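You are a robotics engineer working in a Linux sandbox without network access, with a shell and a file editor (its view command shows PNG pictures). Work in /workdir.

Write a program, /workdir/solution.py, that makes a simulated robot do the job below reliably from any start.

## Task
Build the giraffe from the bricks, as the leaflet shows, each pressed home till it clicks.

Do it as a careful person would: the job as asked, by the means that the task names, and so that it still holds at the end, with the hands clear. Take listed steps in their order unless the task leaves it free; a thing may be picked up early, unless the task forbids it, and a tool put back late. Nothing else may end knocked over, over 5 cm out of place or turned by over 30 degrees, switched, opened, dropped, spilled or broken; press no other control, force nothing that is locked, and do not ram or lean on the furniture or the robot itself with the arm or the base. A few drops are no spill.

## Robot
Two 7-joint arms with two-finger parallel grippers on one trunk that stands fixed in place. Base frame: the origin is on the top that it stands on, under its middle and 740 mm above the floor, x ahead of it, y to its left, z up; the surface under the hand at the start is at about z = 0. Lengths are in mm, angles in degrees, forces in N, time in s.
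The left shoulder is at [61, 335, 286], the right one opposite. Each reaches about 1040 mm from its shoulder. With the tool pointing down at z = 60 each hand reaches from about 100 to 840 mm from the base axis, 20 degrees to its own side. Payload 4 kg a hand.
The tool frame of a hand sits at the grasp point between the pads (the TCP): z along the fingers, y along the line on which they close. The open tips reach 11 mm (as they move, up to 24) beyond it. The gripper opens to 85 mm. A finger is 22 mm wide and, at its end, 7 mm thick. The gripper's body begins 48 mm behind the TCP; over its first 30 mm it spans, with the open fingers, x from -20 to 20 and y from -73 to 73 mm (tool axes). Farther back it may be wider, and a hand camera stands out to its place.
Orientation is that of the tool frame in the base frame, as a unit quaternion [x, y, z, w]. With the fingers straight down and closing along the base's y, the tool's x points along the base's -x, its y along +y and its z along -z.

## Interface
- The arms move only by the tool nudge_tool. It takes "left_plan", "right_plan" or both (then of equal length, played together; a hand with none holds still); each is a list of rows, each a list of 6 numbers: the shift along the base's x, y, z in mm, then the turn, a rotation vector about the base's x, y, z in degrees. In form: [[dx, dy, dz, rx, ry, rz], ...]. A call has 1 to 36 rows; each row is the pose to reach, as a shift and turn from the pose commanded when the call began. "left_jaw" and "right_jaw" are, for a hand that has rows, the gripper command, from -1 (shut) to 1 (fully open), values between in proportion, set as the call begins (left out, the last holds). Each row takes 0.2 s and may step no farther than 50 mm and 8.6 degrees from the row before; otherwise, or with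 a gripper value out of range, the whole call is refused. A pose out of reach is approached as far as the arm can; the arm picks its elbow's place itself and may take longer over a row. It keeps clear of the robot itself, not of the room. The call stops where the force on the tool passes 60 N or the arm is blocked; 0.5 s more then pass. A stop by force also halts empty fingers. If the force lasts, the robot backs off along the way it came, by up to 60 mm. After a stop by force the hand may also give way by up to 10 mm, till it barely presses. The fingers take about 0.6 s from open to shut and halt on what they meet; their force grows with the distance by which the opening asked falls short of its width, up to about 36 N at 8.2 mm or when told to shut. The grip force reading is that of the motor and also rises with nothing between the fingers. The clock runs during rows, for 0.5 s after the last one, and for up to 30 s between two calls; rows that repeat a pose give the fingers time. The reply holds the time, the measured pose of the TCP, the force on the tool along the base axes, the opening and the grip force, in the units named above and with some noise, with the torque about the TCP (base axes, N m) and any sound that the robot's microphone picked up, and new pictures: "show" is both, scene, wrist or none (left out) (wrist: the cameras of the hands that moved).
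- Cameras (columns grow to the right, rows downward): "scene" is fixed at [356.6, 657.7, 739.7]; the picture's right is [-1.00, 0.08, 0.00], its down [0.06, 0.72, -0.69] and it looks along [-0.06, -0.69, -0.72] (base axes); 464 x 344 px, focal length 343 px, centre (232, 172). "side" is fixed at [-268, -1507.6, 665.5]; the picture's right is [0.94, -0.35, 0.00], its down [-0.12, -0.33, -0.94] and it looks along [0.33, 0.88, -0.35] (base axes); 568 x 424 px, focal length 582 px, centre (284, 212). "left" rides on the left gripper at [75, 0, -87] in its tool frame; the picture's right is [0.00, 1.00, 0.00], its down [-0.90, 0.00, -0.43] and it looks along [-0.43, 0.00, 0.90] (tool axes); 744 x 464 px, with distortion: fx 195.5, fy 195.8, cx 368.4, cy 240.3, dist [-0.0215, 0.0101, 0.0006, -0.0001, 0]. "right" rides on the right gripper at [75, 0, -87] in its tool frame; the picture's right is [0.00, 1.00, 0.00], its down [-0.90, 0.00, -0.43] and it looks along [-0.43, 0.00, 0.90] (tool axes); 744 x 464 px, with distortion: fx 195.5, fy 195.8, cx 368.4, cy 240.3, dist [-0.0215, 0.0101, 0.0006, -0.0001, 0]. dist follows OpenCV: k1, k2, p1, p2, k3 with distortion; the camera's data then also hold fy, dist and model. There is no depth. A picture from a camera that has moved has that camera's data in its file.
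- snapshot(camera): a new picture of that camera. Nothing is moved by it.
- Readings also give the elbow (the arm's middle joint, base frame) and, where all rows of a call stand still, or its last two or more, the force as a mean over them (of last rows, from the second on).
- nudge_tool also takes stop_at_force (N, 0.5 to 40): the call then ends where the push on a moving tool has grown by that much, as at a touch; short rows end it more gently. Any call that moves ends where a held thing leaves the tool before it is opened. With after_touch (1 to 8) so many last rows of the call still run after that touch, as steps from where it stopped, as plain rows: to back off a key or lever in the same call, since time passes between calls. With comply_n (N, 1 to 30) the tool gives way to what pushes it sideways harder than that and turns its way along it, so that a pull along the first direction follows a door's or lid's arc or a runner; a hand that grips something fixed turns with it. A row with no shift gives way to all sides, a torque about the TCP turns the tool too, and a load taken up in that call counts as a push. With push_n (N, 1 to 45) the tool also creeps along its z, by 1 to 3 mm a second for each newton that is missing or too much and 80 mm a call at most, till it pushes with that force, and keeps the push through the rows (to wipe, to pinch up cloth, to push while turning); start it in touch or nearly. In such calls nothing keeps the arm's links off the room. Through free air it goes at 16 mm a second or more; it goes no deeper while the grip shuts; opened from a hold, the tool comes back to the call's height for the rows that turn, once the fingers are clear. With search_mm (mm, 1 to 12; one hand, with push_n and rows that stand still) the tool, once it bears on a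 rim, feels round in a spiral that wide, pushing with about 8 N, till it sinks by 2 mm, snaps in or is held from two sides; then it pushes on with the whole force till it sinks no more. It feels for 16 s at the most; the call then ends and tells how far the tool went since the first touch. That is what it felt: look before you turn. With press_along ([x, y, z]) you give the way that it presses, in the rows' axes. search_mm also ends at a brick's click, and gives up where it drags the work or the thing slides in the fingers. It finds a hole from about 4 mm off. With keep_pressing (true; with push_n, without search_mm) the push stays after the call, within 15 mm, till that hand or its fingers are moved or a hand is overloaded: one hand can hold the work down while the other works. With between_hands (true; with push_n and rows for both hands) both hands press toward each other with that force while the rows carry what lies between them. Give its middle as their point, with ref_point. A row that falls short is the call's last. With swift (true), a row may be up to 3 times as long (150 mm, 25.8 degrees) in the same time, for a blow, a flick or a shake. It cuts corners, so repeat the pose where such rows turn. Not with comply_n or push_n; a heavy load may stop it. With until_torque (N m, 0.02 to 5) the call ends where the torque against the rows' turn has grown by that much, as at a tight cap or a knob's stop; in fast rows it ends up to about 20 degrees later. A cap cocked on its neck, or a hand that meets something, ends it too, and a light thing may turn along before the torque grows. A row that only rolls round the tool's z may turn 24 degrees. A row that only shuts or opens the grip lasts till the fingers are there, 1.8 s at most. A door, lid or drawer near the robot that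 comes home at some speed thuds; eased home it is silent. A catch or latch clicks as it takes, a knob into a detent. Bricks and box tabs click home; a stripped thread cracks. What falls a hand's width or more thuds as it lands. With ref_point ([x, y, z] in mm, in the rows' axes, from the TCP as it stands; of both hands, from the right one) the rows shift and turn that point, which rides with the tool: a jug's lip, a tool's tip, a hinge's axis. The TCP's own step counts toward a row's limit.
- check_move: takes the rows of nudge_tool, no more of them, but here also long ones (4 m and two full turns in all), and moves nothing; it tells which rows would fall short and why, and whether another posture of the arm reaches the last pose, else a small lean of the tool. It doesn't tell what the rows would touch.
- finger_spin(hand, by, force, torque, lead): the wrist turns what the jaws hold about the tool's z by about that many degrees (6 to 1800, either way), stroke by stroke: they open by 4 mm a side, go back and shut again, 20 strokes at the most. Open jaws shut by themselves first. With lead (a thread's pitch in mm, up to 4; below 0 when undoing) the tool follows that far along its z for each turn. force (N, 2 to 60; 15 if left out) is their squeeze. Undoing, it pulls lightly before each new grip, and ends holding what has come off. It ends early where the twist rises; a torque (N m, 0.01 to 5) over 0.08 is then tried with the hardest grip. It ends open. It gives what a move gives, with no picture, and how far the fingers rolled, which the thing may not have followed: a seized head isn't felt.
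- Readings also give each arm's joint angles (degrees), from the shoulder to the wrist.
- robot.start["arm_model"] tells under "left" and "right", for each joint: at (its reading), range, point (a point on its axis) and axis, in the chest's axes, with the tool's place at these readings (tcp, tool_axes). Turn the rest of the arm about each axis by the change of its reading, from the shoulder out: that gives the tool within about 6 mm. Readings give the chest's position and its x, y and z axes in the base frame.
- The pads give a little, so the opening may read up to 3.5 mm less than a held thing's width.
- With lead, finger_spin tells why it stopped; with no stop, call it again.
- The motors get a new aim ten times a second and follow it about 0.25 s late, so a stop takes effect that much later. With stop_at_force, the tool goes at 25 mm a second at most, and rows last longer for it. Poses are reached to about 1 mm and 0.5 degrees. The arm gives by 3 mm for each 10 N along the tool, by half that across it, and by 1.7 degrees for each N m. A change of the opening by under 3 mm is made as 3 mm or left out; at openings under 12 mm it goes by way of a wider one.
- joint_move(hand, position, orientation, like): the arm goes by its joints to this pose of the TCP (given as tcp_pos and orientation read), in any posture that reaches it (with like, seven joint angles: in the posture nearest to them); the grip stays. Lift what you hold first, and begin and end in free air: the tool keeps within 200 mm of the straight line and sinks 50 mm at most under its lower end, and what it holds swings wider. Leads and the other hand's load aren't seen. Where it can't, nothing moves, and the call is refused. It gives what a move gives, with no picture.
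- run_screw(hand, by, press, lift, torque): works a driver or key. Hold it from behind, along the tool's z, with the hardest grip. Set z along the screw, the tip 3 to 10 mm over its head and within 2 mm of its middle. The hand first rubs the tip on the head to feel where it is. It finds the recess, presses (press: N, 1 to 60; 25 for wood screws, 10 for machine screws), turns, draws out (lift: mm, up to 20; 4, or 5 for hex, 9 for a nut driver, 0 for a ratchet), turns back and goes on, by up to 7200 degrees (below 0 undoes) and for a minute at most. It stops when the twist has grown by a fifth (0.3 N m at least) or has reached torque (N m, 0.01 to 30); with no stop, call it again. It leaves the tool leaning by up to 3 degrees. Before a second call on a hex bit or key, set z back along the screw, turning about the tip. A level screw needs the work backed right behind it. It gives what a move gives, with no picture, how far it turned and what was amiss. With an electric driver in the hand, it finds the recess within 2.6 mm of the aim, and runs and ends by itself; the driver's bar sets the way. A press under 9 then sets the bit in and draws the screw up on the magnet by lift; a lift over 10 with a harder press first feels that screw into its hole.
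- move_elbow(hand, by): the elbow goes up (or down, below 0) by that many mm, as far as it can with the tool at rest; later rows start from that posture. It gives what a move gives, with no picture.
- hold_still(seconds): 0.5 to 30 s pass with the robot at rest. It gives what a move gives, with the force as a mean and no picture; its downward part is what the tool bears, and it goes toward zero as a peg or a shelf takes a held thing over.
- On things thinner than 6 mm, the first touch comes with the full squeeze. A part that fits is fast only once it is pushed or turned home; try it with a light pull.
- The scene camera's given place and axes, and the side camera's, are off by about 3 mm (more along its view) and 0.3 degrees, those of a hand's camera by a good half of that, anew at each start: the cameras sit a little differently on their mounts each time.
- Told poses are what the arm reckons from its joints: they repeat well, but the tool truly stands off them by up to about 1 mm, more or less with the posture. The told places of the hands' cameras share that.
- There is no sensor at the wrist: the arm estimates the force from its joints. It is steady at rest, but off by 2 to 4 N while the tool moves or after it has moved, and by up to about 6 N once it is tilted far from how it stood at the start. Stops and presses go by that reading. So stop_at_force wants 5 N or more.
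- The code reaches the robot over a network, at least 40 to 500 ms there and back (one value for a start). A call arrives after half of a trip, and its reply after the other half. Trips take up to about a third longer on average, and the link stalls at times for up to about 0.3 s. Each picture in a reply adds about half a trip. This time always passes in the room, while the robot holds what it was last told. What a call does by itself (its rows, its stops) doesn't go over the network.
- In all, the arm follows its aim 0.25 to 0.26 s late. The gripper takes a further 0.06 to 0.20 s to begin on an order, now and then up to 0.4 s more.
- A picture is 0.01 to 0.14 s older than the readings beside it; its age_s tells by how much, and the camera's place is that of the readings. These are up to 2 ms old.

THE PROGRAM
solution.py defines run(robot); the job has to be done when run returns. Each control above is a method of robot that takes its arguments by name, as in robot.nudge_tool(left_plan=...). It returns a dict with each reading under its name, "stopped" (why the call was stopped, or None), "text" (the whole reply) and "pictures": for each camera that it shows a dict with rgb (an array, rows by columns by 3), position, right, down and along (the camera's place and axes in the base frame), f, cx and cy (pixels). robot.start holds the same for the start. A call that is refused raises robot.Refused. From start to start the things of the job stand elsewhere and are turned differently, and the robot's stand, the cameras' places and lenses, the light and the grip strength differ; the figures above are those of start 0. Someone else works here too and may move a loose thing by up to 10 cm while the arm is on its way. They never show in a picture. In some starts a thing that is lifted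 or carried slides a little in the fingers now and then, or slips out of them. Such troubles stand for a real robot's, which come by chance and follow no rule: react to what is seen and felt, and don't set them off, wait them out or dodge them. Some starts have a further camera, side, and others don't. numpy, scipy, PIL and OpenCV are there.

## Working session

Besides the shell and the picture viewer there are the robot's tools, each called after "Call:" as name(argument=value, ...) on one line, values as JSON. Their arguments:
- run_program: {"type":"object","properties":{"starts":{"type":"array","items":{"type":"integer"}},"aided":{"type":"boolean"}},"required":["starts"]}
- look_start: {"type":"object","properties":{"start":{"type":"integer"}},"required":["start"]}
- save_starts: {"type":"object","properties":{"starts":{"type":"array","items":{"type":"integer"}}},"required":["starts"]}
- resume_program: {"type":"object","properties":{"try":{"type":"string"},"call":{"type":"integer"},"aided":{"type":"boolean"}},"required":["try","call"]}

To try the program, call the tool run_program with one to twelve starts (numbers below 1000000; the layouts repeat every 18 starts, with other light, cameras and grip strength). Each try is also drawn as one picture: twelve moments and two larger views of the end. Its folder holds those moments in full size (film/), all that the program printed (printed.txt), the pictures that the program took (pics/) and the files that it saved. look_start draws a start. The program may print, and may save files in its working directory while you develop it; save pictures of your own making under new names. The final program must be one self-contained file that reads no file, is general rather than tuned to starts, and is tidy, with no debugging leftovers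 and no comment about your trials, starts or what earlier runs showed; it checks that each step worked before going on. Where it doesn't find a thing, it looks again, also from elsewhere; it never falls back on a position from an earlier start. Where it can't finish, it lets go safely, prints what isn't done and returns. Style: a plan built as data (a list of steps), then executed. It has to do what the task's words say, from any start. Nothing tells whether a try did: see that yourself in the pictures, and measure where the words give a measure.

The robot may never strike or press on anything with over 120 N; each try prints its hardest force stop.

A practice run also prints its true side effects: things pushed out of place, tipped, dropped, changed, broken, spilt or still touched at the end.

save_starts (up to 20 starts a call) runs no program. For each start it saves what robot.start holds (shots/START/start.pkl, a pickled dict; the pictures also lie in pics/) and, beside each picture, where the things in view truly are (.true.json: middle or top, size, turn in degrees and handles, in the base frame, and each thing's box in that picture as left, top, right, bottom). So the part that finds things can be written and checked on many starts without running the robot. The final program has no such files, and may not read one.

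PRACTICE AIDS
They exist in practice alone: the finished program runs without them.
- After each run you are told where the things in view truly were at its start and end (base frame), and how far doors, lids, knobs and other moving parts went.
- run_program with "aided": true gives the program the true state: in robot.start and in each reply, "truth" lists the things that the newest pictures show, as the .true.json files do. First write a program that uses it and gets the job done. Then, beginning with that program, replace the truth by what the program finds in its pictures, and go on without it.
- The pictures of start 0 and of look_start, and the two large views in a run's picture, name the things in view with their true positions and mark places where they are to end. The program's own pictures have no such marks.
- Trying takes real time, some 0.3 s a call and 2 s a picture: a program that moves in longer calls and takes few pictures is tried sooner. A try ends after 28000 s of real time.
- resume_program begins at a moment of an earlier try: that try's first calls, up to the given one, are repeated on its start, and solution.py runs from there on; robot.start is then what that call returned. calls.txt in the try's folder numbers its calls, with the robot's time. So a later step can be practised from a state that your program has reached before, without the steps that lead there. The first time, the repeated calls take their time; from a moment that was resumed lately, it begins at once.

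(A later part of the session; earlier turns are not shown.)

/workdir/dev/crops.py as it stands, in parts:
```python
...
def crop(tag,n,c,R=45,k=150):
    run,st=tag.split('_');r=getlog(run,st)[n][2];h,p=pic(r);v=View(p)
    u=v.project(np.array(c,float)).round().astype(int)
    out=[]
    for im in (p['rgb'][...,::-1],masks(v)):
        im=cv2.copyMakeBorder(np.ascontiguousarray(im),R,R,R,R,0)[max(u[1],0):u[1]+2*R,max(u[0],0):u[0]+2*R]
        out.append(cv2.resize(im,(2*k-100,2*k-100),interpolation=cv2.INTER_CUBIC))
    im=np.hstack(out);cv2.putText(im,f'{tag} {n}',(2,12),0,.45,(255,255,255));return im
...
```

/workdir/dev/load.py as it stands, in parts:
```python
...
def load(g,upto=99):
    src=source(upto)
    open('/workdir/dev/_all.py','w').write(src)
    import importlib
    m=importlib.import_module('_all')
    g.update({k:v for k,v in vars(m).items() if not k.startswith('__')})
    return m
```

View /workdir/dev/legs_205.png

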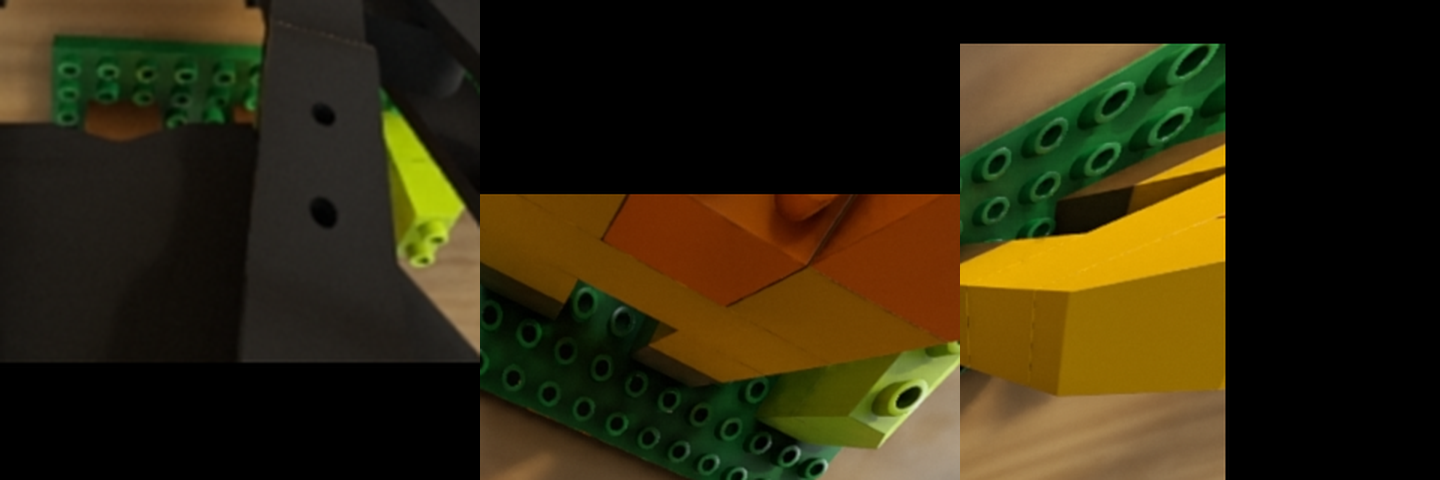

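View /workdir/runs/028_start207/film.png

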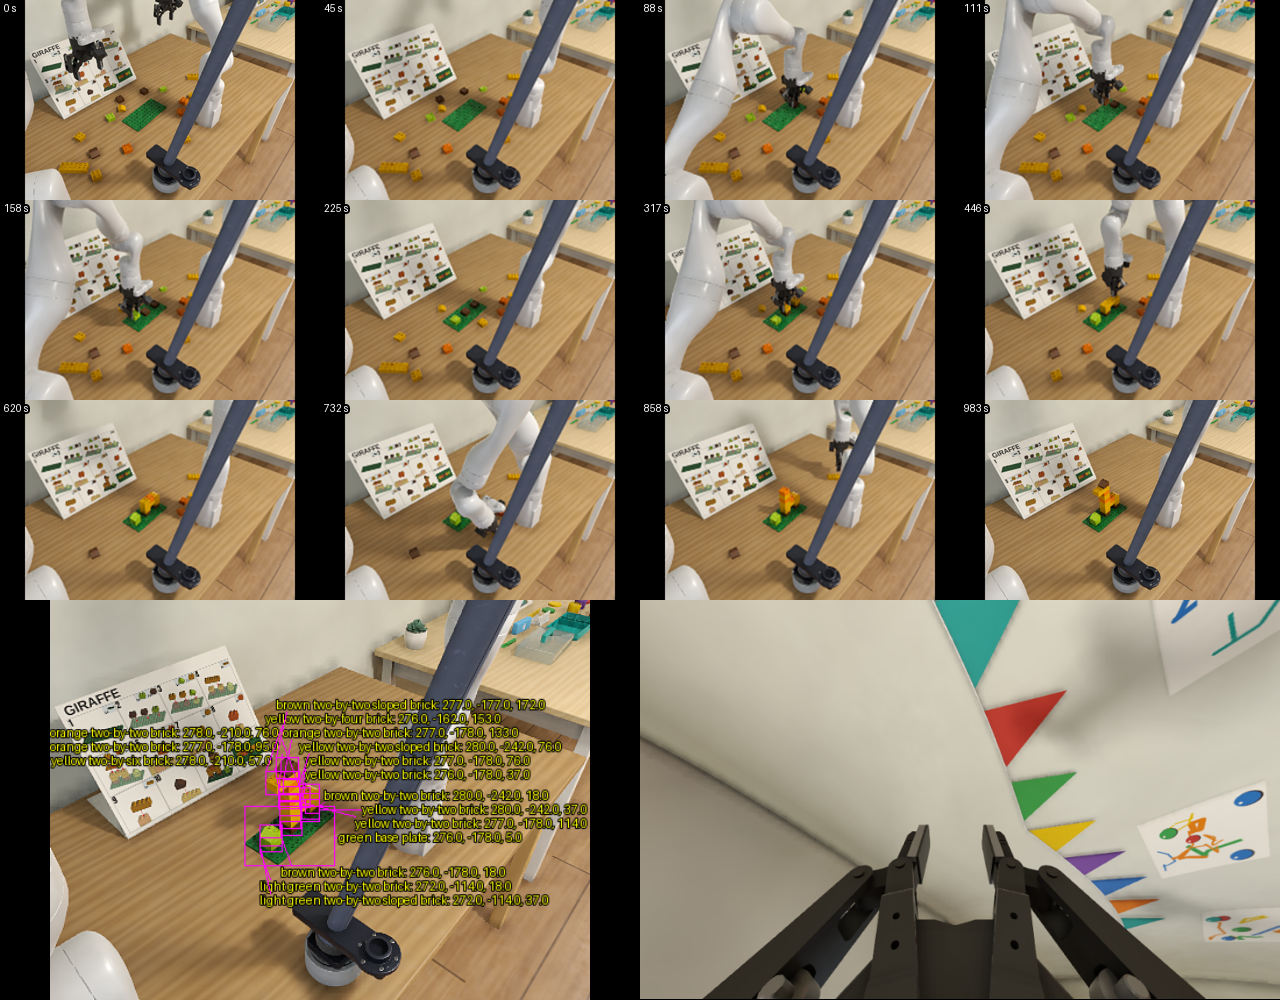

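```bash
cd /workdir; grep -n -iE "click|go home" solution.py; n=$(grep -n "did not go home" solution.py | head -1 | cut -d: -f1); sed -n "$((n-95)),$((n+45))p" solution.py
```

```text
1427:    def clicks(self):
1428:        return self.sounds.count('click')
1432:        """The clicks, less the pops of bricks that have come apart again."""
1433:        return self.clicks - self.sounds.count('pop')
2082:        """Push down toward a height until the joins due have clicked or the force is at its limit; ease off."""
2107:        """Work the held brick onto its studs, until it clicks or at least clings to them."""
2108:        arm, heard = self.load.arm, self.link.clicks
2118:            if self.link.clicks > heard:
2142:        """Push a brick over each thing that bears it, and round there till it clicks. True if it is home."""
2162:        clicked = self.link.joins >= due
2163:        if clicked:
2169:        if not clicked:
2171:                raise Trouble('the brick did not go home')
        shares = np.linspace(0, 1, int(14 * radius))[1:]
        angles = self.rng.uniform(0, 2 * np.pi) + 2 * np.pi * (0.6 + radius) * shares
        spiral = radius * np.sqrt(shares)[:, None] * np.c_[np.cos(angles), np.sin(angles), 0 * angles]
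        arm.move(*map(touch.shifted, spiral), touch)

    def press(self, arm, home, limit, idle, due):
        """Push down toward a height until the joins due have clicked or the force is at its limit; ease off."""
        force = np.zeros(3)
        target = arm.aim.shifted((home - 3 - arm.aim.p[2]) * UP)
        with suppress(Trouble):
            while True:
                force = arm.weigh(target) - idle
                if (self.link.joins >= due or force[2] > limit - 2 or arm.pose.p[2] < home - 2.5
                        or arm.aim.p[2] < home - 1.3 * SAG * limit - 2):
                    break
                deeper = np.clip(SAG * (limit - force[2]), 1, limit / 9)
                target = arm.aim.shifted(0.1 * force * [1, 1, 0] - deeper * UP)
        arm.move(Pose(arm.pose.p + 0.03 * force[2] * UP, arm.aim.R), stride=6, rest=1)

    def try_lift(self, arm):
        """Lift the held brick a little. Gives the picture from there and the plate, or None if that came too."""
        start = arm.aim
        arm.move(start.shifted(TRIAL_LIFT * UP), stride=3, rest=1)
        view = arm.picture()
        plate = self.table.locate_plate(view, self.hand(arm), TRIAL_LIFT / 2)
        if plate and plate.p[2] < TRIAL_LIFT / 2:
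            return view, plate
        arm.move(start, stride=2, rest=1)
        return None

    def press_in(self, step, due):
        """Work the held brick onto its studs, until it clicks or at least clings to them."""
        arm, heard = self.load.arm, self.link.clicks
        view = arm.picture()
        sight = view, self.table.locate_plate(view, self.hand(arm))
        for radius, beside in WIGGLES:
            home = self.home_pose(step, *sight)
            if gap(home.p, arm.pose.p) > 5:
                raise Trouble('the plate or the brick has moved')
            idle = arm.read('wrist_force')
            self.wiggle(arm, home.shifted([*beside, 0]), radius)
            self.press(arm, home.p[2], PRESS_IN_HAND, idle, due)
            if self.link.clicks > heard:
                return
            if not self.load.there:
                raise Trouble('the brick has left the fingers')
            if arm.pose.p[2] < home.p[2] + 1:
                return
            sight = self.try_lift(arm)
            if sight is None:
                return
        raise Trouble('the brick does not find its studs')

    def push(self, arm, point):
        """Push on a point with the lower edge of the shut fingers. Gives how much higher it was met."""
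        rot = arm.aim.R
        edge = 7 * np.clip(-rot[2, 0] / 0.05, -1, 1) * rot[:, 0] * [1, 1, 0]
        home = Pose(point - edge - tip_reach(0) * rot[:, 2] + PAD_HALF_WIDTH * abs(rot[2, 0]) * UP, rot)
        arm.retreat = Pose(np.r_[home.p[:2], max(arm.aim.p[2], home.p[2] + 12)], rot)
        arm.move(arm.retreat, home.shifted(7 * UP), rest=1)
        self.press(arm, home.p[2] - 8 * abs(rot[2, 0]), PRESS_ON_TOP, arm.read('wrist_force'), self.link.joins + 1)
        proud = arm.pose.p[2] - home.p[2]
        self.withdraw(arm)
        return proud

    def press_on_top(self, arm, step, due):
        """Push a brick over each thing that bears it, and round there till it clicks. True if it is home."""
        seat = self.table.plate @ step.seat
        arm.move(arm.aim, opening=0, rest=3)
        for x, y in PUSHES:
            points = [((along - step.along) * STUD_PITCH - 6 * step.shape.sloped + x * (1 - step.shape.sloped / 2),
                       y, BRICK_HEIGHT + STUD_HEIGHT) for along in bearers(step)]
            proud = max([self.push(arm, point) for point in seat.apply(points)])
            if self.link.joins >= due or proud > 2.5:
                break
        arm.move(arm.aim.shifted(10 * UP), opening=46, rest=3)
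        return self.link.joins >= due or proud < 1

    def build(self, step):
        """Fetch the step's brick and seat it; finish from above what the grip could not press."""
        stop = self.fetch(step)
        arm, due = self.load.arm, self.link.joins + 1
        if stop:
            self.approach(step, stop)
            self.press_in(step, due)
        self.release()
        clicked = self.link.joins >= due
        if clicked:
            self.table.built.append(step)
        view = arm.picture()
        plate = self.sight_plate(arm, view)
        if not plate or self.table.brick_shows(view, plate, step, self.hand(arm)) < GOOD_FIT:
            raise Trouble('the brick is not seen on its seat')
        if not clicked:
            if not self.press_on_top(arm, step, due):
                raise Trouble('the brick did not go home')
            self.table.built.append(step)
        elif len(bearers(step)) > 1:
            self.press_on_top(arm, step, due)

    def inspect(self):
        """Look at the giraffe from its side, and strike off what isn't there."""
        table = self.table
        yaws = table.plate.yaw + np.array([90, -90, 70, -70, 110, -110, 45, -45, 135, -135])
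        point = table.plate.p + (table.height + 20) * UP
        stop = self.chooser().lookout(point, 240, yaws, pitches=(30, -50, -35))
        if stop:
            self.go(stop)
            view = stop.arm.picture()
            plate = self.sight_plate(stop.arm, view)
            if plate:
                table.check_build(view, plate, self.hand(stop.arm))
            table.notice(view, self.hand(stop.arm))

    # --- when something goes wrong -----------------------------------------------------------

    def free_hands(self):
        """Get the hands empty and into free air."""
        if self.load:
            self.load.arm.move(self.load.arm.aim, opening=0, rest=3)
            if not self.load.there:
                self.focus, self.load = self.load.arm.pose.p * [1, 1, 0], None
        for arm in self.arms:
            self.withdraw(arm)
        if self.load:
            load = self.load
            found = self.chooser().resting_place(load.arm, load.brick.shape, load.held, load.width, self.rng)
            if found is None:
                raise Trouble('there is no place to set the brick down')
            self.set_down(*found)

    def recover(self, step):
        """Take stock after a mishap: the plate, what stands on it, and a brick that may have fallen."""
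        self.free_hands()
        self.table.unseen[:] = True
        self.find_plate()
        if self.table.built:
            self.inspect()
        self.sweep(lambda: step is None or not self.table.lacks(step.colour), 250, looks=3)

    def carry_out(self, plan):
```

```bash
cd /workdir; awk '$2>505 && $2<680' runs/028_start205/calls.txt | cut -c1-160 | paste - - - | column -t -s$'\t' | head -50; echo; tail -130 solution.py
```

```text
        arm.retreat = Pose(np.r_[home.p[:2], max(arm.aim.p[2], home.p[2] + 12)], rot)
        arm.move(arm.retreat, home.shifted(7 * UP), rest=1)
        self.press(arm, home.p[2] - 8 * abs(rot[2, 0]), PRESS_ON_TOP, arm.read('wrist_force'), self.link.joins + 1)
        proud = arm.pose.p[2] - home.p[2]
        self.withdraw(arm)
        return proud

    def press_on_top(self, arm, step, due):
        """Push a brick over each thing that bears it, and round there till it clicks. True if it is home."""
        seat = self.table.plate @ step.seat
        arm.move(arm.aim, opening=0, rest=3)
        for x, y in PUSHES:
            points = [((along - step.along) * STUD_PITCH - 6 * step.shape.sloped + x * (1 - step.shape.sloped / 2),
                       y, BRICK_HEIGHT + STUD_HEIGHT) for along in bearers(step)]
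            proud = max([self.push(arm, point) for point in seat.apply(points)])
            if self.link.joins >= due or proud > 2.5:
                break
        arm.move(arm.aim.shifted(10 * UP), opening=46, rest=3)
        return self.link.joins >= due or proud < 1

    def build(self, step):
        """Fetch the step's brick and seat it; finish from above what the grip could not press."""
        stop = self.fetch(step)
        arm, due = self.load.arm, self.link.joins + 1
        if stop:
            self.approach(step, stop)
            self.press_in(step, due)
        self.release()
        clicked = self.link.joins >= due
        if clicked:
            self.table.built.append(step)
        view = arm.picture()
        plate = self.sight_plate(arm, view)
        if not plate or self.table.brick_shows(view, plate, step, self.hand(arm)) < GOOD_FIT:
            raise Trouble('the brick is not seen on its seat')
        if not clicked:
            if not self.press_on_top(arm, step, due):
                raise Trouble('the brick did not go home')
            self.table.built.append(step)
        elif len(bearers(step)) > 1:
            self.press_on_top(arm, step, due)

    def inspect(self):
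        """Look at the giraffe from its side, and strike off what isn't there."""
        table = self.table
        yaws = table.plate.yaw + np.array([90, -90, 70, -70, 110, -110, 45, -45, 135, -135])
        point = table.plate.p + (table.height + 20) * UP
        stop = self.chooser().lookout(point, 240, yaws, pitches=(30, -50, -35))
        if stop:
            self.go(stop)
            view = stop.arm.picture()
            plate = self.sight_plate(stop.arm, view)
            if plate:
                table.check_build(view, plate, self.hand(stop.arm))
            table.notice(view, self.hand(stop.arm))

    # --- when something goes wrong -----------------------------------------------------------

    def free_hands(self):
        """Get the hands empty and into free air."""
        if self.load:
            self.load.arm.move(self.load.arm.aim, opening=0, rest=3)
            if not self.load.there:
                self.focus, self.load = self.load.arm.pose.p * [1, 1, 0], None
        for arm in self.arms:
            self.withdraw(arm)
        if self.load:
            load = self.load
            found = self.chooser().resting_place(load.arm, load.brick.shape, load.held, load.width, self.rng)
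            if found is None:
                raise Trouble('there is no place to set the brick down')
            self.set_down(*found)

    def recover(self, step):
        """Take stock after a mishap: the plate, what stands on it, and a brick that may have fallen."""
        self.free_hands()
        self.table.unseen[:] = True
        self.find_plate()
        if self.table.built:
            self.inspect()
        self.sweep(lambda: step is None or not self.table.lacks(step.colour), 250, looks=3)

    def carry_out(self, plan):
        """Do the steps in their order, taking up the work again after each mishap."""
        mishaps, troubled = Counter(), False
        while True:
            step = next((step for step in plan if step not in self.table.built), None)
            try:
                if troubled or self.table.plate is None:
                    self.recover(step)
                    troubled = False
                elif step:
                    self.build(step)
                else:
                    self.inspect()
                    if len(self.table.built) == len(plan):
                        return
            except Exception as trouble:
                print(f'{step or "at the end"}: {trouble}')
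                mishaps[step], troubled = mishaps[step] + 1, True
                if mishaps[step] >= TRIES_PER_STEP or isinstance(trouble, DeadEnd):
                    return

    def finish(self):
        """Leave nothing in the hands and take both arms clear."""
        with suppress(Trouble):
            self.free_hands()
        if self.load:
            arm = self.load.arm
            arm.retreat = arm.aim
            with suppress(Trouble):
                arm.move(arm.aim.shifted(-arm.aim.p[2] * UP), stop_at_force=8)
            with suppress(Trouble):
                self.release()
        for arm in sorted(self.arms, key=lambda one: -one.pose.p[2]):
            with suppress(Trouble):
                self.withdraw(arm)
                self.park(arm)


def run(robot):
    builder = Builder(robot)
    try:
        builder.survey()
        builder.carry_out(PLAN)
    except Trouble as trouble:
        print(trouble)
    builder.finish()
    left = [step for step in PLAN if step not in builder.table.built]
    print('\n'.join(f'Not done: {step}' for step in left) or 'The giraffe is built.')bash: column: command not found
```

```bash
cd /workdir; cat dev/h.sh; echo; ls runs/026_start180; head -c 1200 runs/026_start180/printed.txt; echo ...; for d in runs/025_start* runs/026_start* runs/027_start*; do echo "$d: $(grep -iE 'clicks|joins' $d/printed.txt | tail -1 | cut -c1-140)"; done; diff <(grep -v '#DEV' runs/026_start180/solution.py) solution.py | head -90
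```

```text
#!/bin/bash
awk -F'[][ ]' -v a=$2 -v b=$3 '{if ($0 ~ /^\[/) n=$2+0} n>=a && n<=b' /workdir/runs/$1/printed.txt | grep -vE "\]   (press|touch|wiggled)|\] check" | sed -e 's/leaflet step //; s/  */ /g' | cut -c1-${4:-140}

calls.txt
film
film.png
out.pkl
pics
printed.txt
solution.py
[0 0] edge 254 92.04
[0 0] plate hidden 42.91 0 None
[0 0] see brown 2x2 brick [368.66   5.04   0.08] 9.63 [-0. -0.  1.] 0.57 371.34
[0 0] see brown 2x2 brick [409.55  86.72  -0.02] 9.80 [-0. -0.  1.] 0.45 337.76
[0 0] see brown sloped brick [458.97 189.25  -0.1 ] 173.03 [-0.  0.  1.] 0.58 328.19
[0 0] see lime sloped brick [ 364.08 -261.18   -0.09] 142.55 [-0. -0.  1.] 0.78 inf
[0 0] see lime 2x2 brick [425.13 338.53  -0.09] 67.13 [-0. -0.  1.] 0.55 370.32
[0 0] see yellow 2x2 brick [404.4  260.23   0.08] -1.16 [0. 0. 1.] 0.60 342.32
[0 0] see yellow 2x2 brick [ 420.   -106.68    0.01] 23.82 [0. 0. 1.] 0.57 425.82
[0 0] see orange 2x2 brick [349.78 110.14   0.07] 16.46 [0. 0. 1.] 0.62 344.07
[0 0] plate [260.07  15.39   2.91] [-0.31 -0.16 87.33] 68.55 0.58 [0.58 0.58 0.47 0.34 0.48 0.47]
[0 0] see lime sloped brick [ 364.6  -260.08   -0.1 ] 141.47 [-0.  0.  1.] 0.68 364.41
[0 0] see yellow sloped brick [ 266.53 -121.77    0.03] -74.25 [-0. -0.  1.] 0.70 inf
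[0 0] see yellow 2x2 brick [ 323.42 -322.71    0.07] 9.30 [-0.  0.  1.] 0.67 378.55
[0 0] see yellow 2x2 brick [ 421.03 -102.97   -0.  ] 24.44 [ 0. -0.  1.] 0.54 390.02
[0 0] see orange 2x2 brick [ 257.24 -212.35    0.07] 76.18...
runs/025_start111: 
runs/025_start22: 
runs/025_start56: 
runs/025_start71: 
runs/026_start180: 
runs/026_start181: 
runs/026_start183: 
runs/026_start185: 
runs/026_start186: 
runs/026_start187: 
runs/026_start188: 
runs/026_start189: 
runs/026_start190: 
runs/026_start191: 
runs/026_start192: 
runs/026_start196: 
runs/027_start20: 
runs/027_start24: 
runs/027_start28: 
runs/027_start31: 
runs/027_start33: 
runs/027_start71: 
965,966d964
<     if covered < 0.25 or colour_of(view, mask) not in ((colour, None) if score > CLEAR_FIT else (colour,)):
<         return None
967a966,968
>     allowed = (colour, None) if score > CLEAR_FIT and ground < 0.62 else (colour,)
>     if covered < 0.25 or colour_of(view, mask) not in allowed:
>         return None
1405d1405
< SAG = 0.38      # mm by which the arm gives for each newton that it presses with
1413c1413
<     """The robot would not do as told, and has not moved."""
---
>     """A move that can't be made, and has not been begun."""
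1512,1518c1512,1518
<         leeway = 4 + 1.5 * SAG * np.linalg.norm(self.read('wrist_force'))
<         if reply['stopped'] or np.linalg.norm(self.pose.p - target.p) > leeway:
<             self.aim = self.pose
<             if not reply['stopped']:
<                 self.unreached.append(target)
<             raise Trouble(reply['stopped'] or f'the {self.side} hand fell short')
<         self.aim = target
---
>         out_of_reach = 'out of reach' in reply['text']
>         self.aim = self.pose if reply['stopped'] or out_of_reach else target
>         if reply['stopped']:
>             raise Trouble(reply['stopped'])
>         if out_of_reach and not self.pose.near(target, 4, 3):
>             self.unreached.append(target)
>             raise Trouble(f'the {self.side} hand fell short')
1696a1697
> SAG = 0.38                                  # mm by which the arm gives for each newton that it presses with
1760c1761
<             raise Trouble(f'the {arm.side} arm finds no free way')
---
>             raise Refusal(f'the {arm.side} arm finds no free way')
1804,1806c1805,1808
<             self.go(stop)
<             self.take_in(stop.arm, stop.arm.picture())
<             self.table.visited.append(stop.tool)
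---
>             with suppress(Refusal):
>                 self.go(stop)
>                 self.take_in(stop.arm, stop.arm.picture())
>                 self.table.visited.append(stop.tool)
1837,1839c1839,1840
<         self.sweep(lambda: table.plate and not any(map(table.lacks, BRICK_COLOURS)), 300, looks=3)
<         if table.plate is None:
<             self.find_plate()
---
>         with suppress(Trouble):
>             self.sweep(lambda: table.plate and not any(map(table.lacks, BRICK_COLOURS)), 300, looks=3)
2221c2222
<                 if troubled:
---
>                 if troubled or self.table.plate is None:
2263,2283d2263
< 
< 
< import pickle,time,traceback
< np.set_printoptions(suppress=True,precision=2,linewidth=250)
< TEST_OFFSET=lambda:np.zeros(3)
< LOG=[];NOW=[0,0]
< def note(*a): print(f'[{NOW[0]} {NOW[1]:.0f}]',*[f'{x:.2f}' if isinstance(x,(float,np.floating)) else x for x in a])
< def pack(r):
<     r=dict(r);r['pictures']={k:{**p,'rgb':cv2.imencode('.png',np.asarray(p['rgb']))[1]} for k,p in r.get('pictures',{}).items()};return r
< def record(control,args,r):
<     NOW[0]+=1;NOW[1]=r.get('time',NOW[1])
<     LOG.append((NOW[0],control,args,pack(r)))
<     if r.get('stopped') or r.get('heard'): note('!!',control,r.get('stopped'),r.get('heard'))
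< def refused(control,args,why): LOG.append((NOW[0],control,args,{'refused':str(why),'pictures':{}}));note('refused',why,{k:np.round(v,1) for k,v in args.items() if k in('position','like')})
< _run=run
< def run(robot):
<     LOG.append((0,'start',{},pack(robot.start)))
<     try: _run(robot)
<     except Exception: print(traceback.format_exc())
<     finally:
<         note('cpu',time.process_time());pickle.dump(LOG,open('out.pkl','wb'));print(' '*3000)
```

```bash
cd /workdir/runs/028_start205; awk '$2>440 && $2<680 {printf "%s:%s:%s ", $1,$2,substr($4,1,5)}' calls.txt; echo; python3 - <<'E'
import json,numpy as np
from PIL import Image,ImageDraw
names=['372_left','375_left','386_left','408_left','413_left','416_left','420_left','429_left']
o=Image.new('RGB',(1440,720))
for i,n in enumerate(names):
    d=json.load(open(f'pics/{n}.json')); im=Image.open(f'pics/{n}.png').convert('RGB')
    t=np.array([238,-121,105] if n!='429_left' else [45,-211,12])-np.array(d['position'])
    u=d['cx']+d['f']*(t@d['right'])/(t@d['along']); v=d['cy']+d['f']*(t@d['down'])/(t@d['along'])
    r=110
    c=im.crop((int(u-r),int(v-r),int(u+r),int(v+r))).resize((360,360),Image.LANCZOS)
    ImageDraw.Draw(c).text((4,4),n,fill='white')
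    o.paste(c,(360*(i%4),360*(i//4)))
o.save('/workdir/dev/retry_205.png')
E
```

```text
248:441.6:nudge 249:445.4:nudge 250:447.4:nudge 251:448.9:nudge 252:449.9:nudge 253:451.5:nudge 254:452.8:nudge 255:452.9:snaps 256:457.8:joint 257:460.8:joint 258:463.8:joint 259:466.9:joint 260:468.3:nudge 261:468.4:snaps 262:470.4:nudge 263:470.5:snaps 264:472.4:nudge 265:474.0:nudge 266:475.1:nudge 267:477.3:joint 268:477.4:snaps 269:479.1:nudge 270:480.5:nudge 271:480.5:snaps 272:484.0:nudge 273:487.7:nudge 274:489.7:nudge 275:491.3:nudge 276:492.4:nudge 277:493.8:nudge 278:493.9:snaps 279:497.2:nudge 280:502.1:nudge 281:504.1:nudge 282:505.1:nudge 283:506.7:nudge 284:508.2:nudge 285:508.3:snaps 286:511.6:nudge 287:512.9:nudge 288:516.1:nudge 289:518.3:nudge 290:519.4:nudge 291:520.6:nudge 292:522.0:nudge 293:524.6:joint 294:525.8:nudge 295:525.9:snaps 296:529.8:nudge 297:529.8:snaps 298:531.8:nudge 299:533.6:nudge 300:535.5:nudge 301:537.8:joint 302:537.8:snaps 303:539.5:nudge 304:540.9:nudge 305:540.9:snaps 306:544.2:nudge 307:547.9:nudge 308:549.9:nudge 309:550.9:nudge 310:552.4:nudge 311:553.6:nudge 312:553.7:snaps 313:557.7:joint 314:560.4:joint 315:562.9:joint 316:566.0:joint 317:567.4:nudge 318:567.5:snaps 319:569.5:nudge 320:569.6:snaps 321:571.6:nudge 322:573.2:nudge 323:574.5:nudge 324:577.5:joint 325:579.1:joint 326:579.2:snaps 327:580.8:nudge 328:582.1:nudge 329:582.2:snaps 330:585.8:nudge 331:589.5:nudge 332:591.5:nudge 333:593.1:nudge 334:594.7:nudge 335:596.0:nudge 336:597.4:nudge 337:599.0:nudge 338:599.9:nudge 339:600.0:snaps 340:602.4:nudge 341:603.5:nudge 342:607.1:nudge 343:609.3:nudge 344:611.5:nudge 345:613.6:nudge 346:615.4:nudge 347:616.8:nudge 348:618.5:nudge 349:619.5:nudge 350:620.7:nudge 351:624.3:nudge 352:626.5:nudge 353:628.6:nudge 354:630.8:nudge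 355:632.4:nudge 356:634.1:nudge 357:635.1:nudge 358:636.5:nudge 359:638.2:joint 360:638.2:snaps 361:646.6:joint 362:646.7:snaps 363:657.3:joint 364:658.5:nudge 365:658.6:snaps 366:666.1:nudge 367:666.2:snaps 368:668.4:nudge 369:670.2:nudge 370:671.6:nudge 371:671.7:snaps 372:673.3:nudge 
```

View /workdir/dev/retry_205.png

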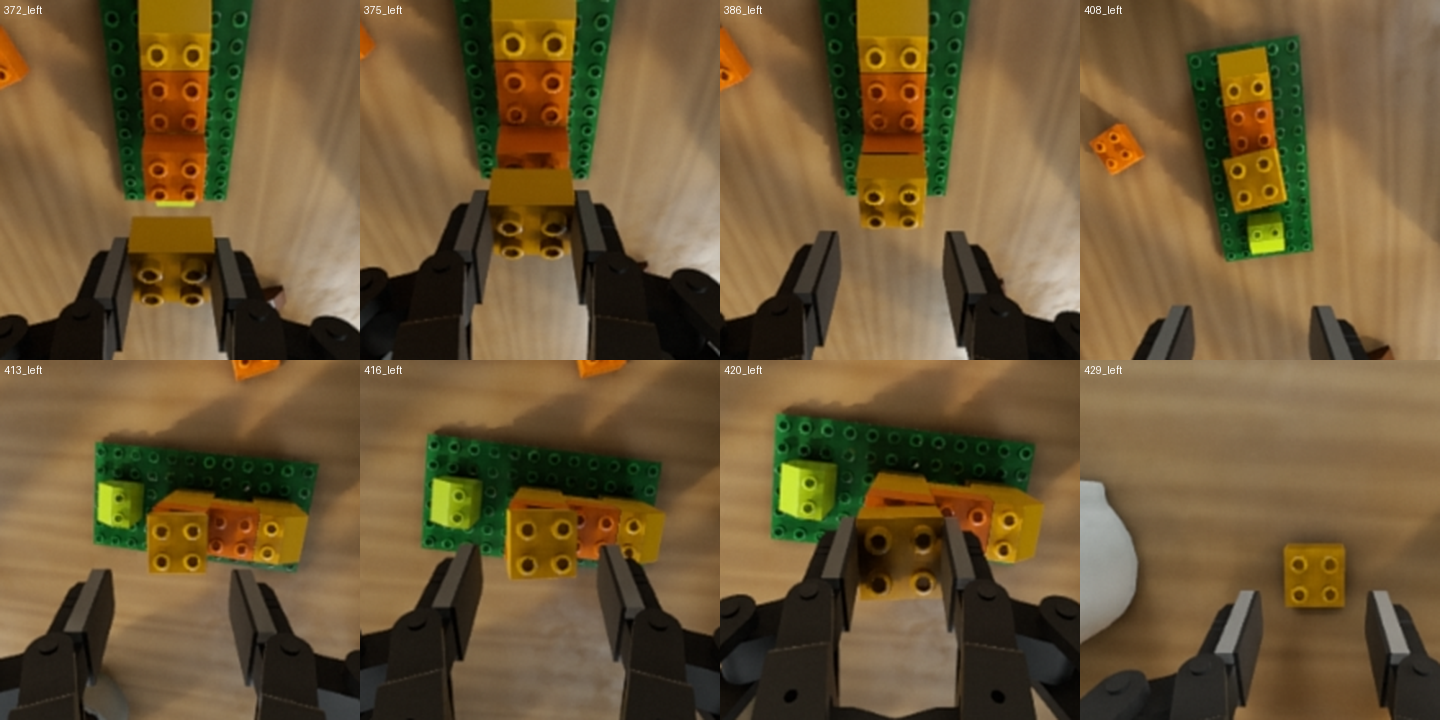

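```bash
cd /workdir; grep '!!' runs/026_start180/printed.txt | head -3 | cut -c1-160; for d in runs/025_start* runs/026_start* runs/027_start*; do echo "$d clicks $(grep '!!' $d/printed.txt | grep -oi click | wc -l) pops $(grep '!!' $d/printed.txt | grep -oiw pop | wc -l)"; done; cmp solution.py runs/028_start215/solution.py && echo "solution.py is the tested file"; grep -nE "open\(|pickle|np\.load|imread|imwrite|truth|DEV" solution.py; grep -nE "#.*(start [0-9]|trial|earlier|run[s ])" solution.py
```

```text
[37 100] !! nudge_tool None click
[60 144] !! nudge_tool None click
[143 323] !! nudge_tool None click
runs/025_start111 clicks 15 pops 0
runs/025_start22 clicks 15 pops 0
runs/025_start56 clicks 15 pops 0
runs/025_start71 clicks 15 pops 0
runs/026_start180 clicks 15 pops 0
runs/026_start181 clicks 15 pops 0
runs/026_start183 clicks 15 pops 0
runs/026_start185 clicks 15 pops 0
runs/026_start186 clicks 15 pops 0
runs/026_start187 clicks 15 pops 0
runs/026_start188 clicks 15 pops 0
runs/026_start189 clicks 15 pops 0
runs/026_start190 clicks 15 pops 0
runs/026_start191 clicks 15 pops 0
runs/026_start192 clicks 15 pops 0
runs/026_start196 clicks 15 pops 0
runs/027_start20 clicks 15 pops 0
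runs/027_start24 clicks 15 pops 0
runs/027_start28 clicks 15 pops 0
runs/027_start31 clicks 15 pops 0
runs/027_start33 clicks 15 pops 0
runs/027_start71 clicks 15 pops 0
solution.py is the tested file
31:    sloped: bool = False        # the slope runs down toward +x
```

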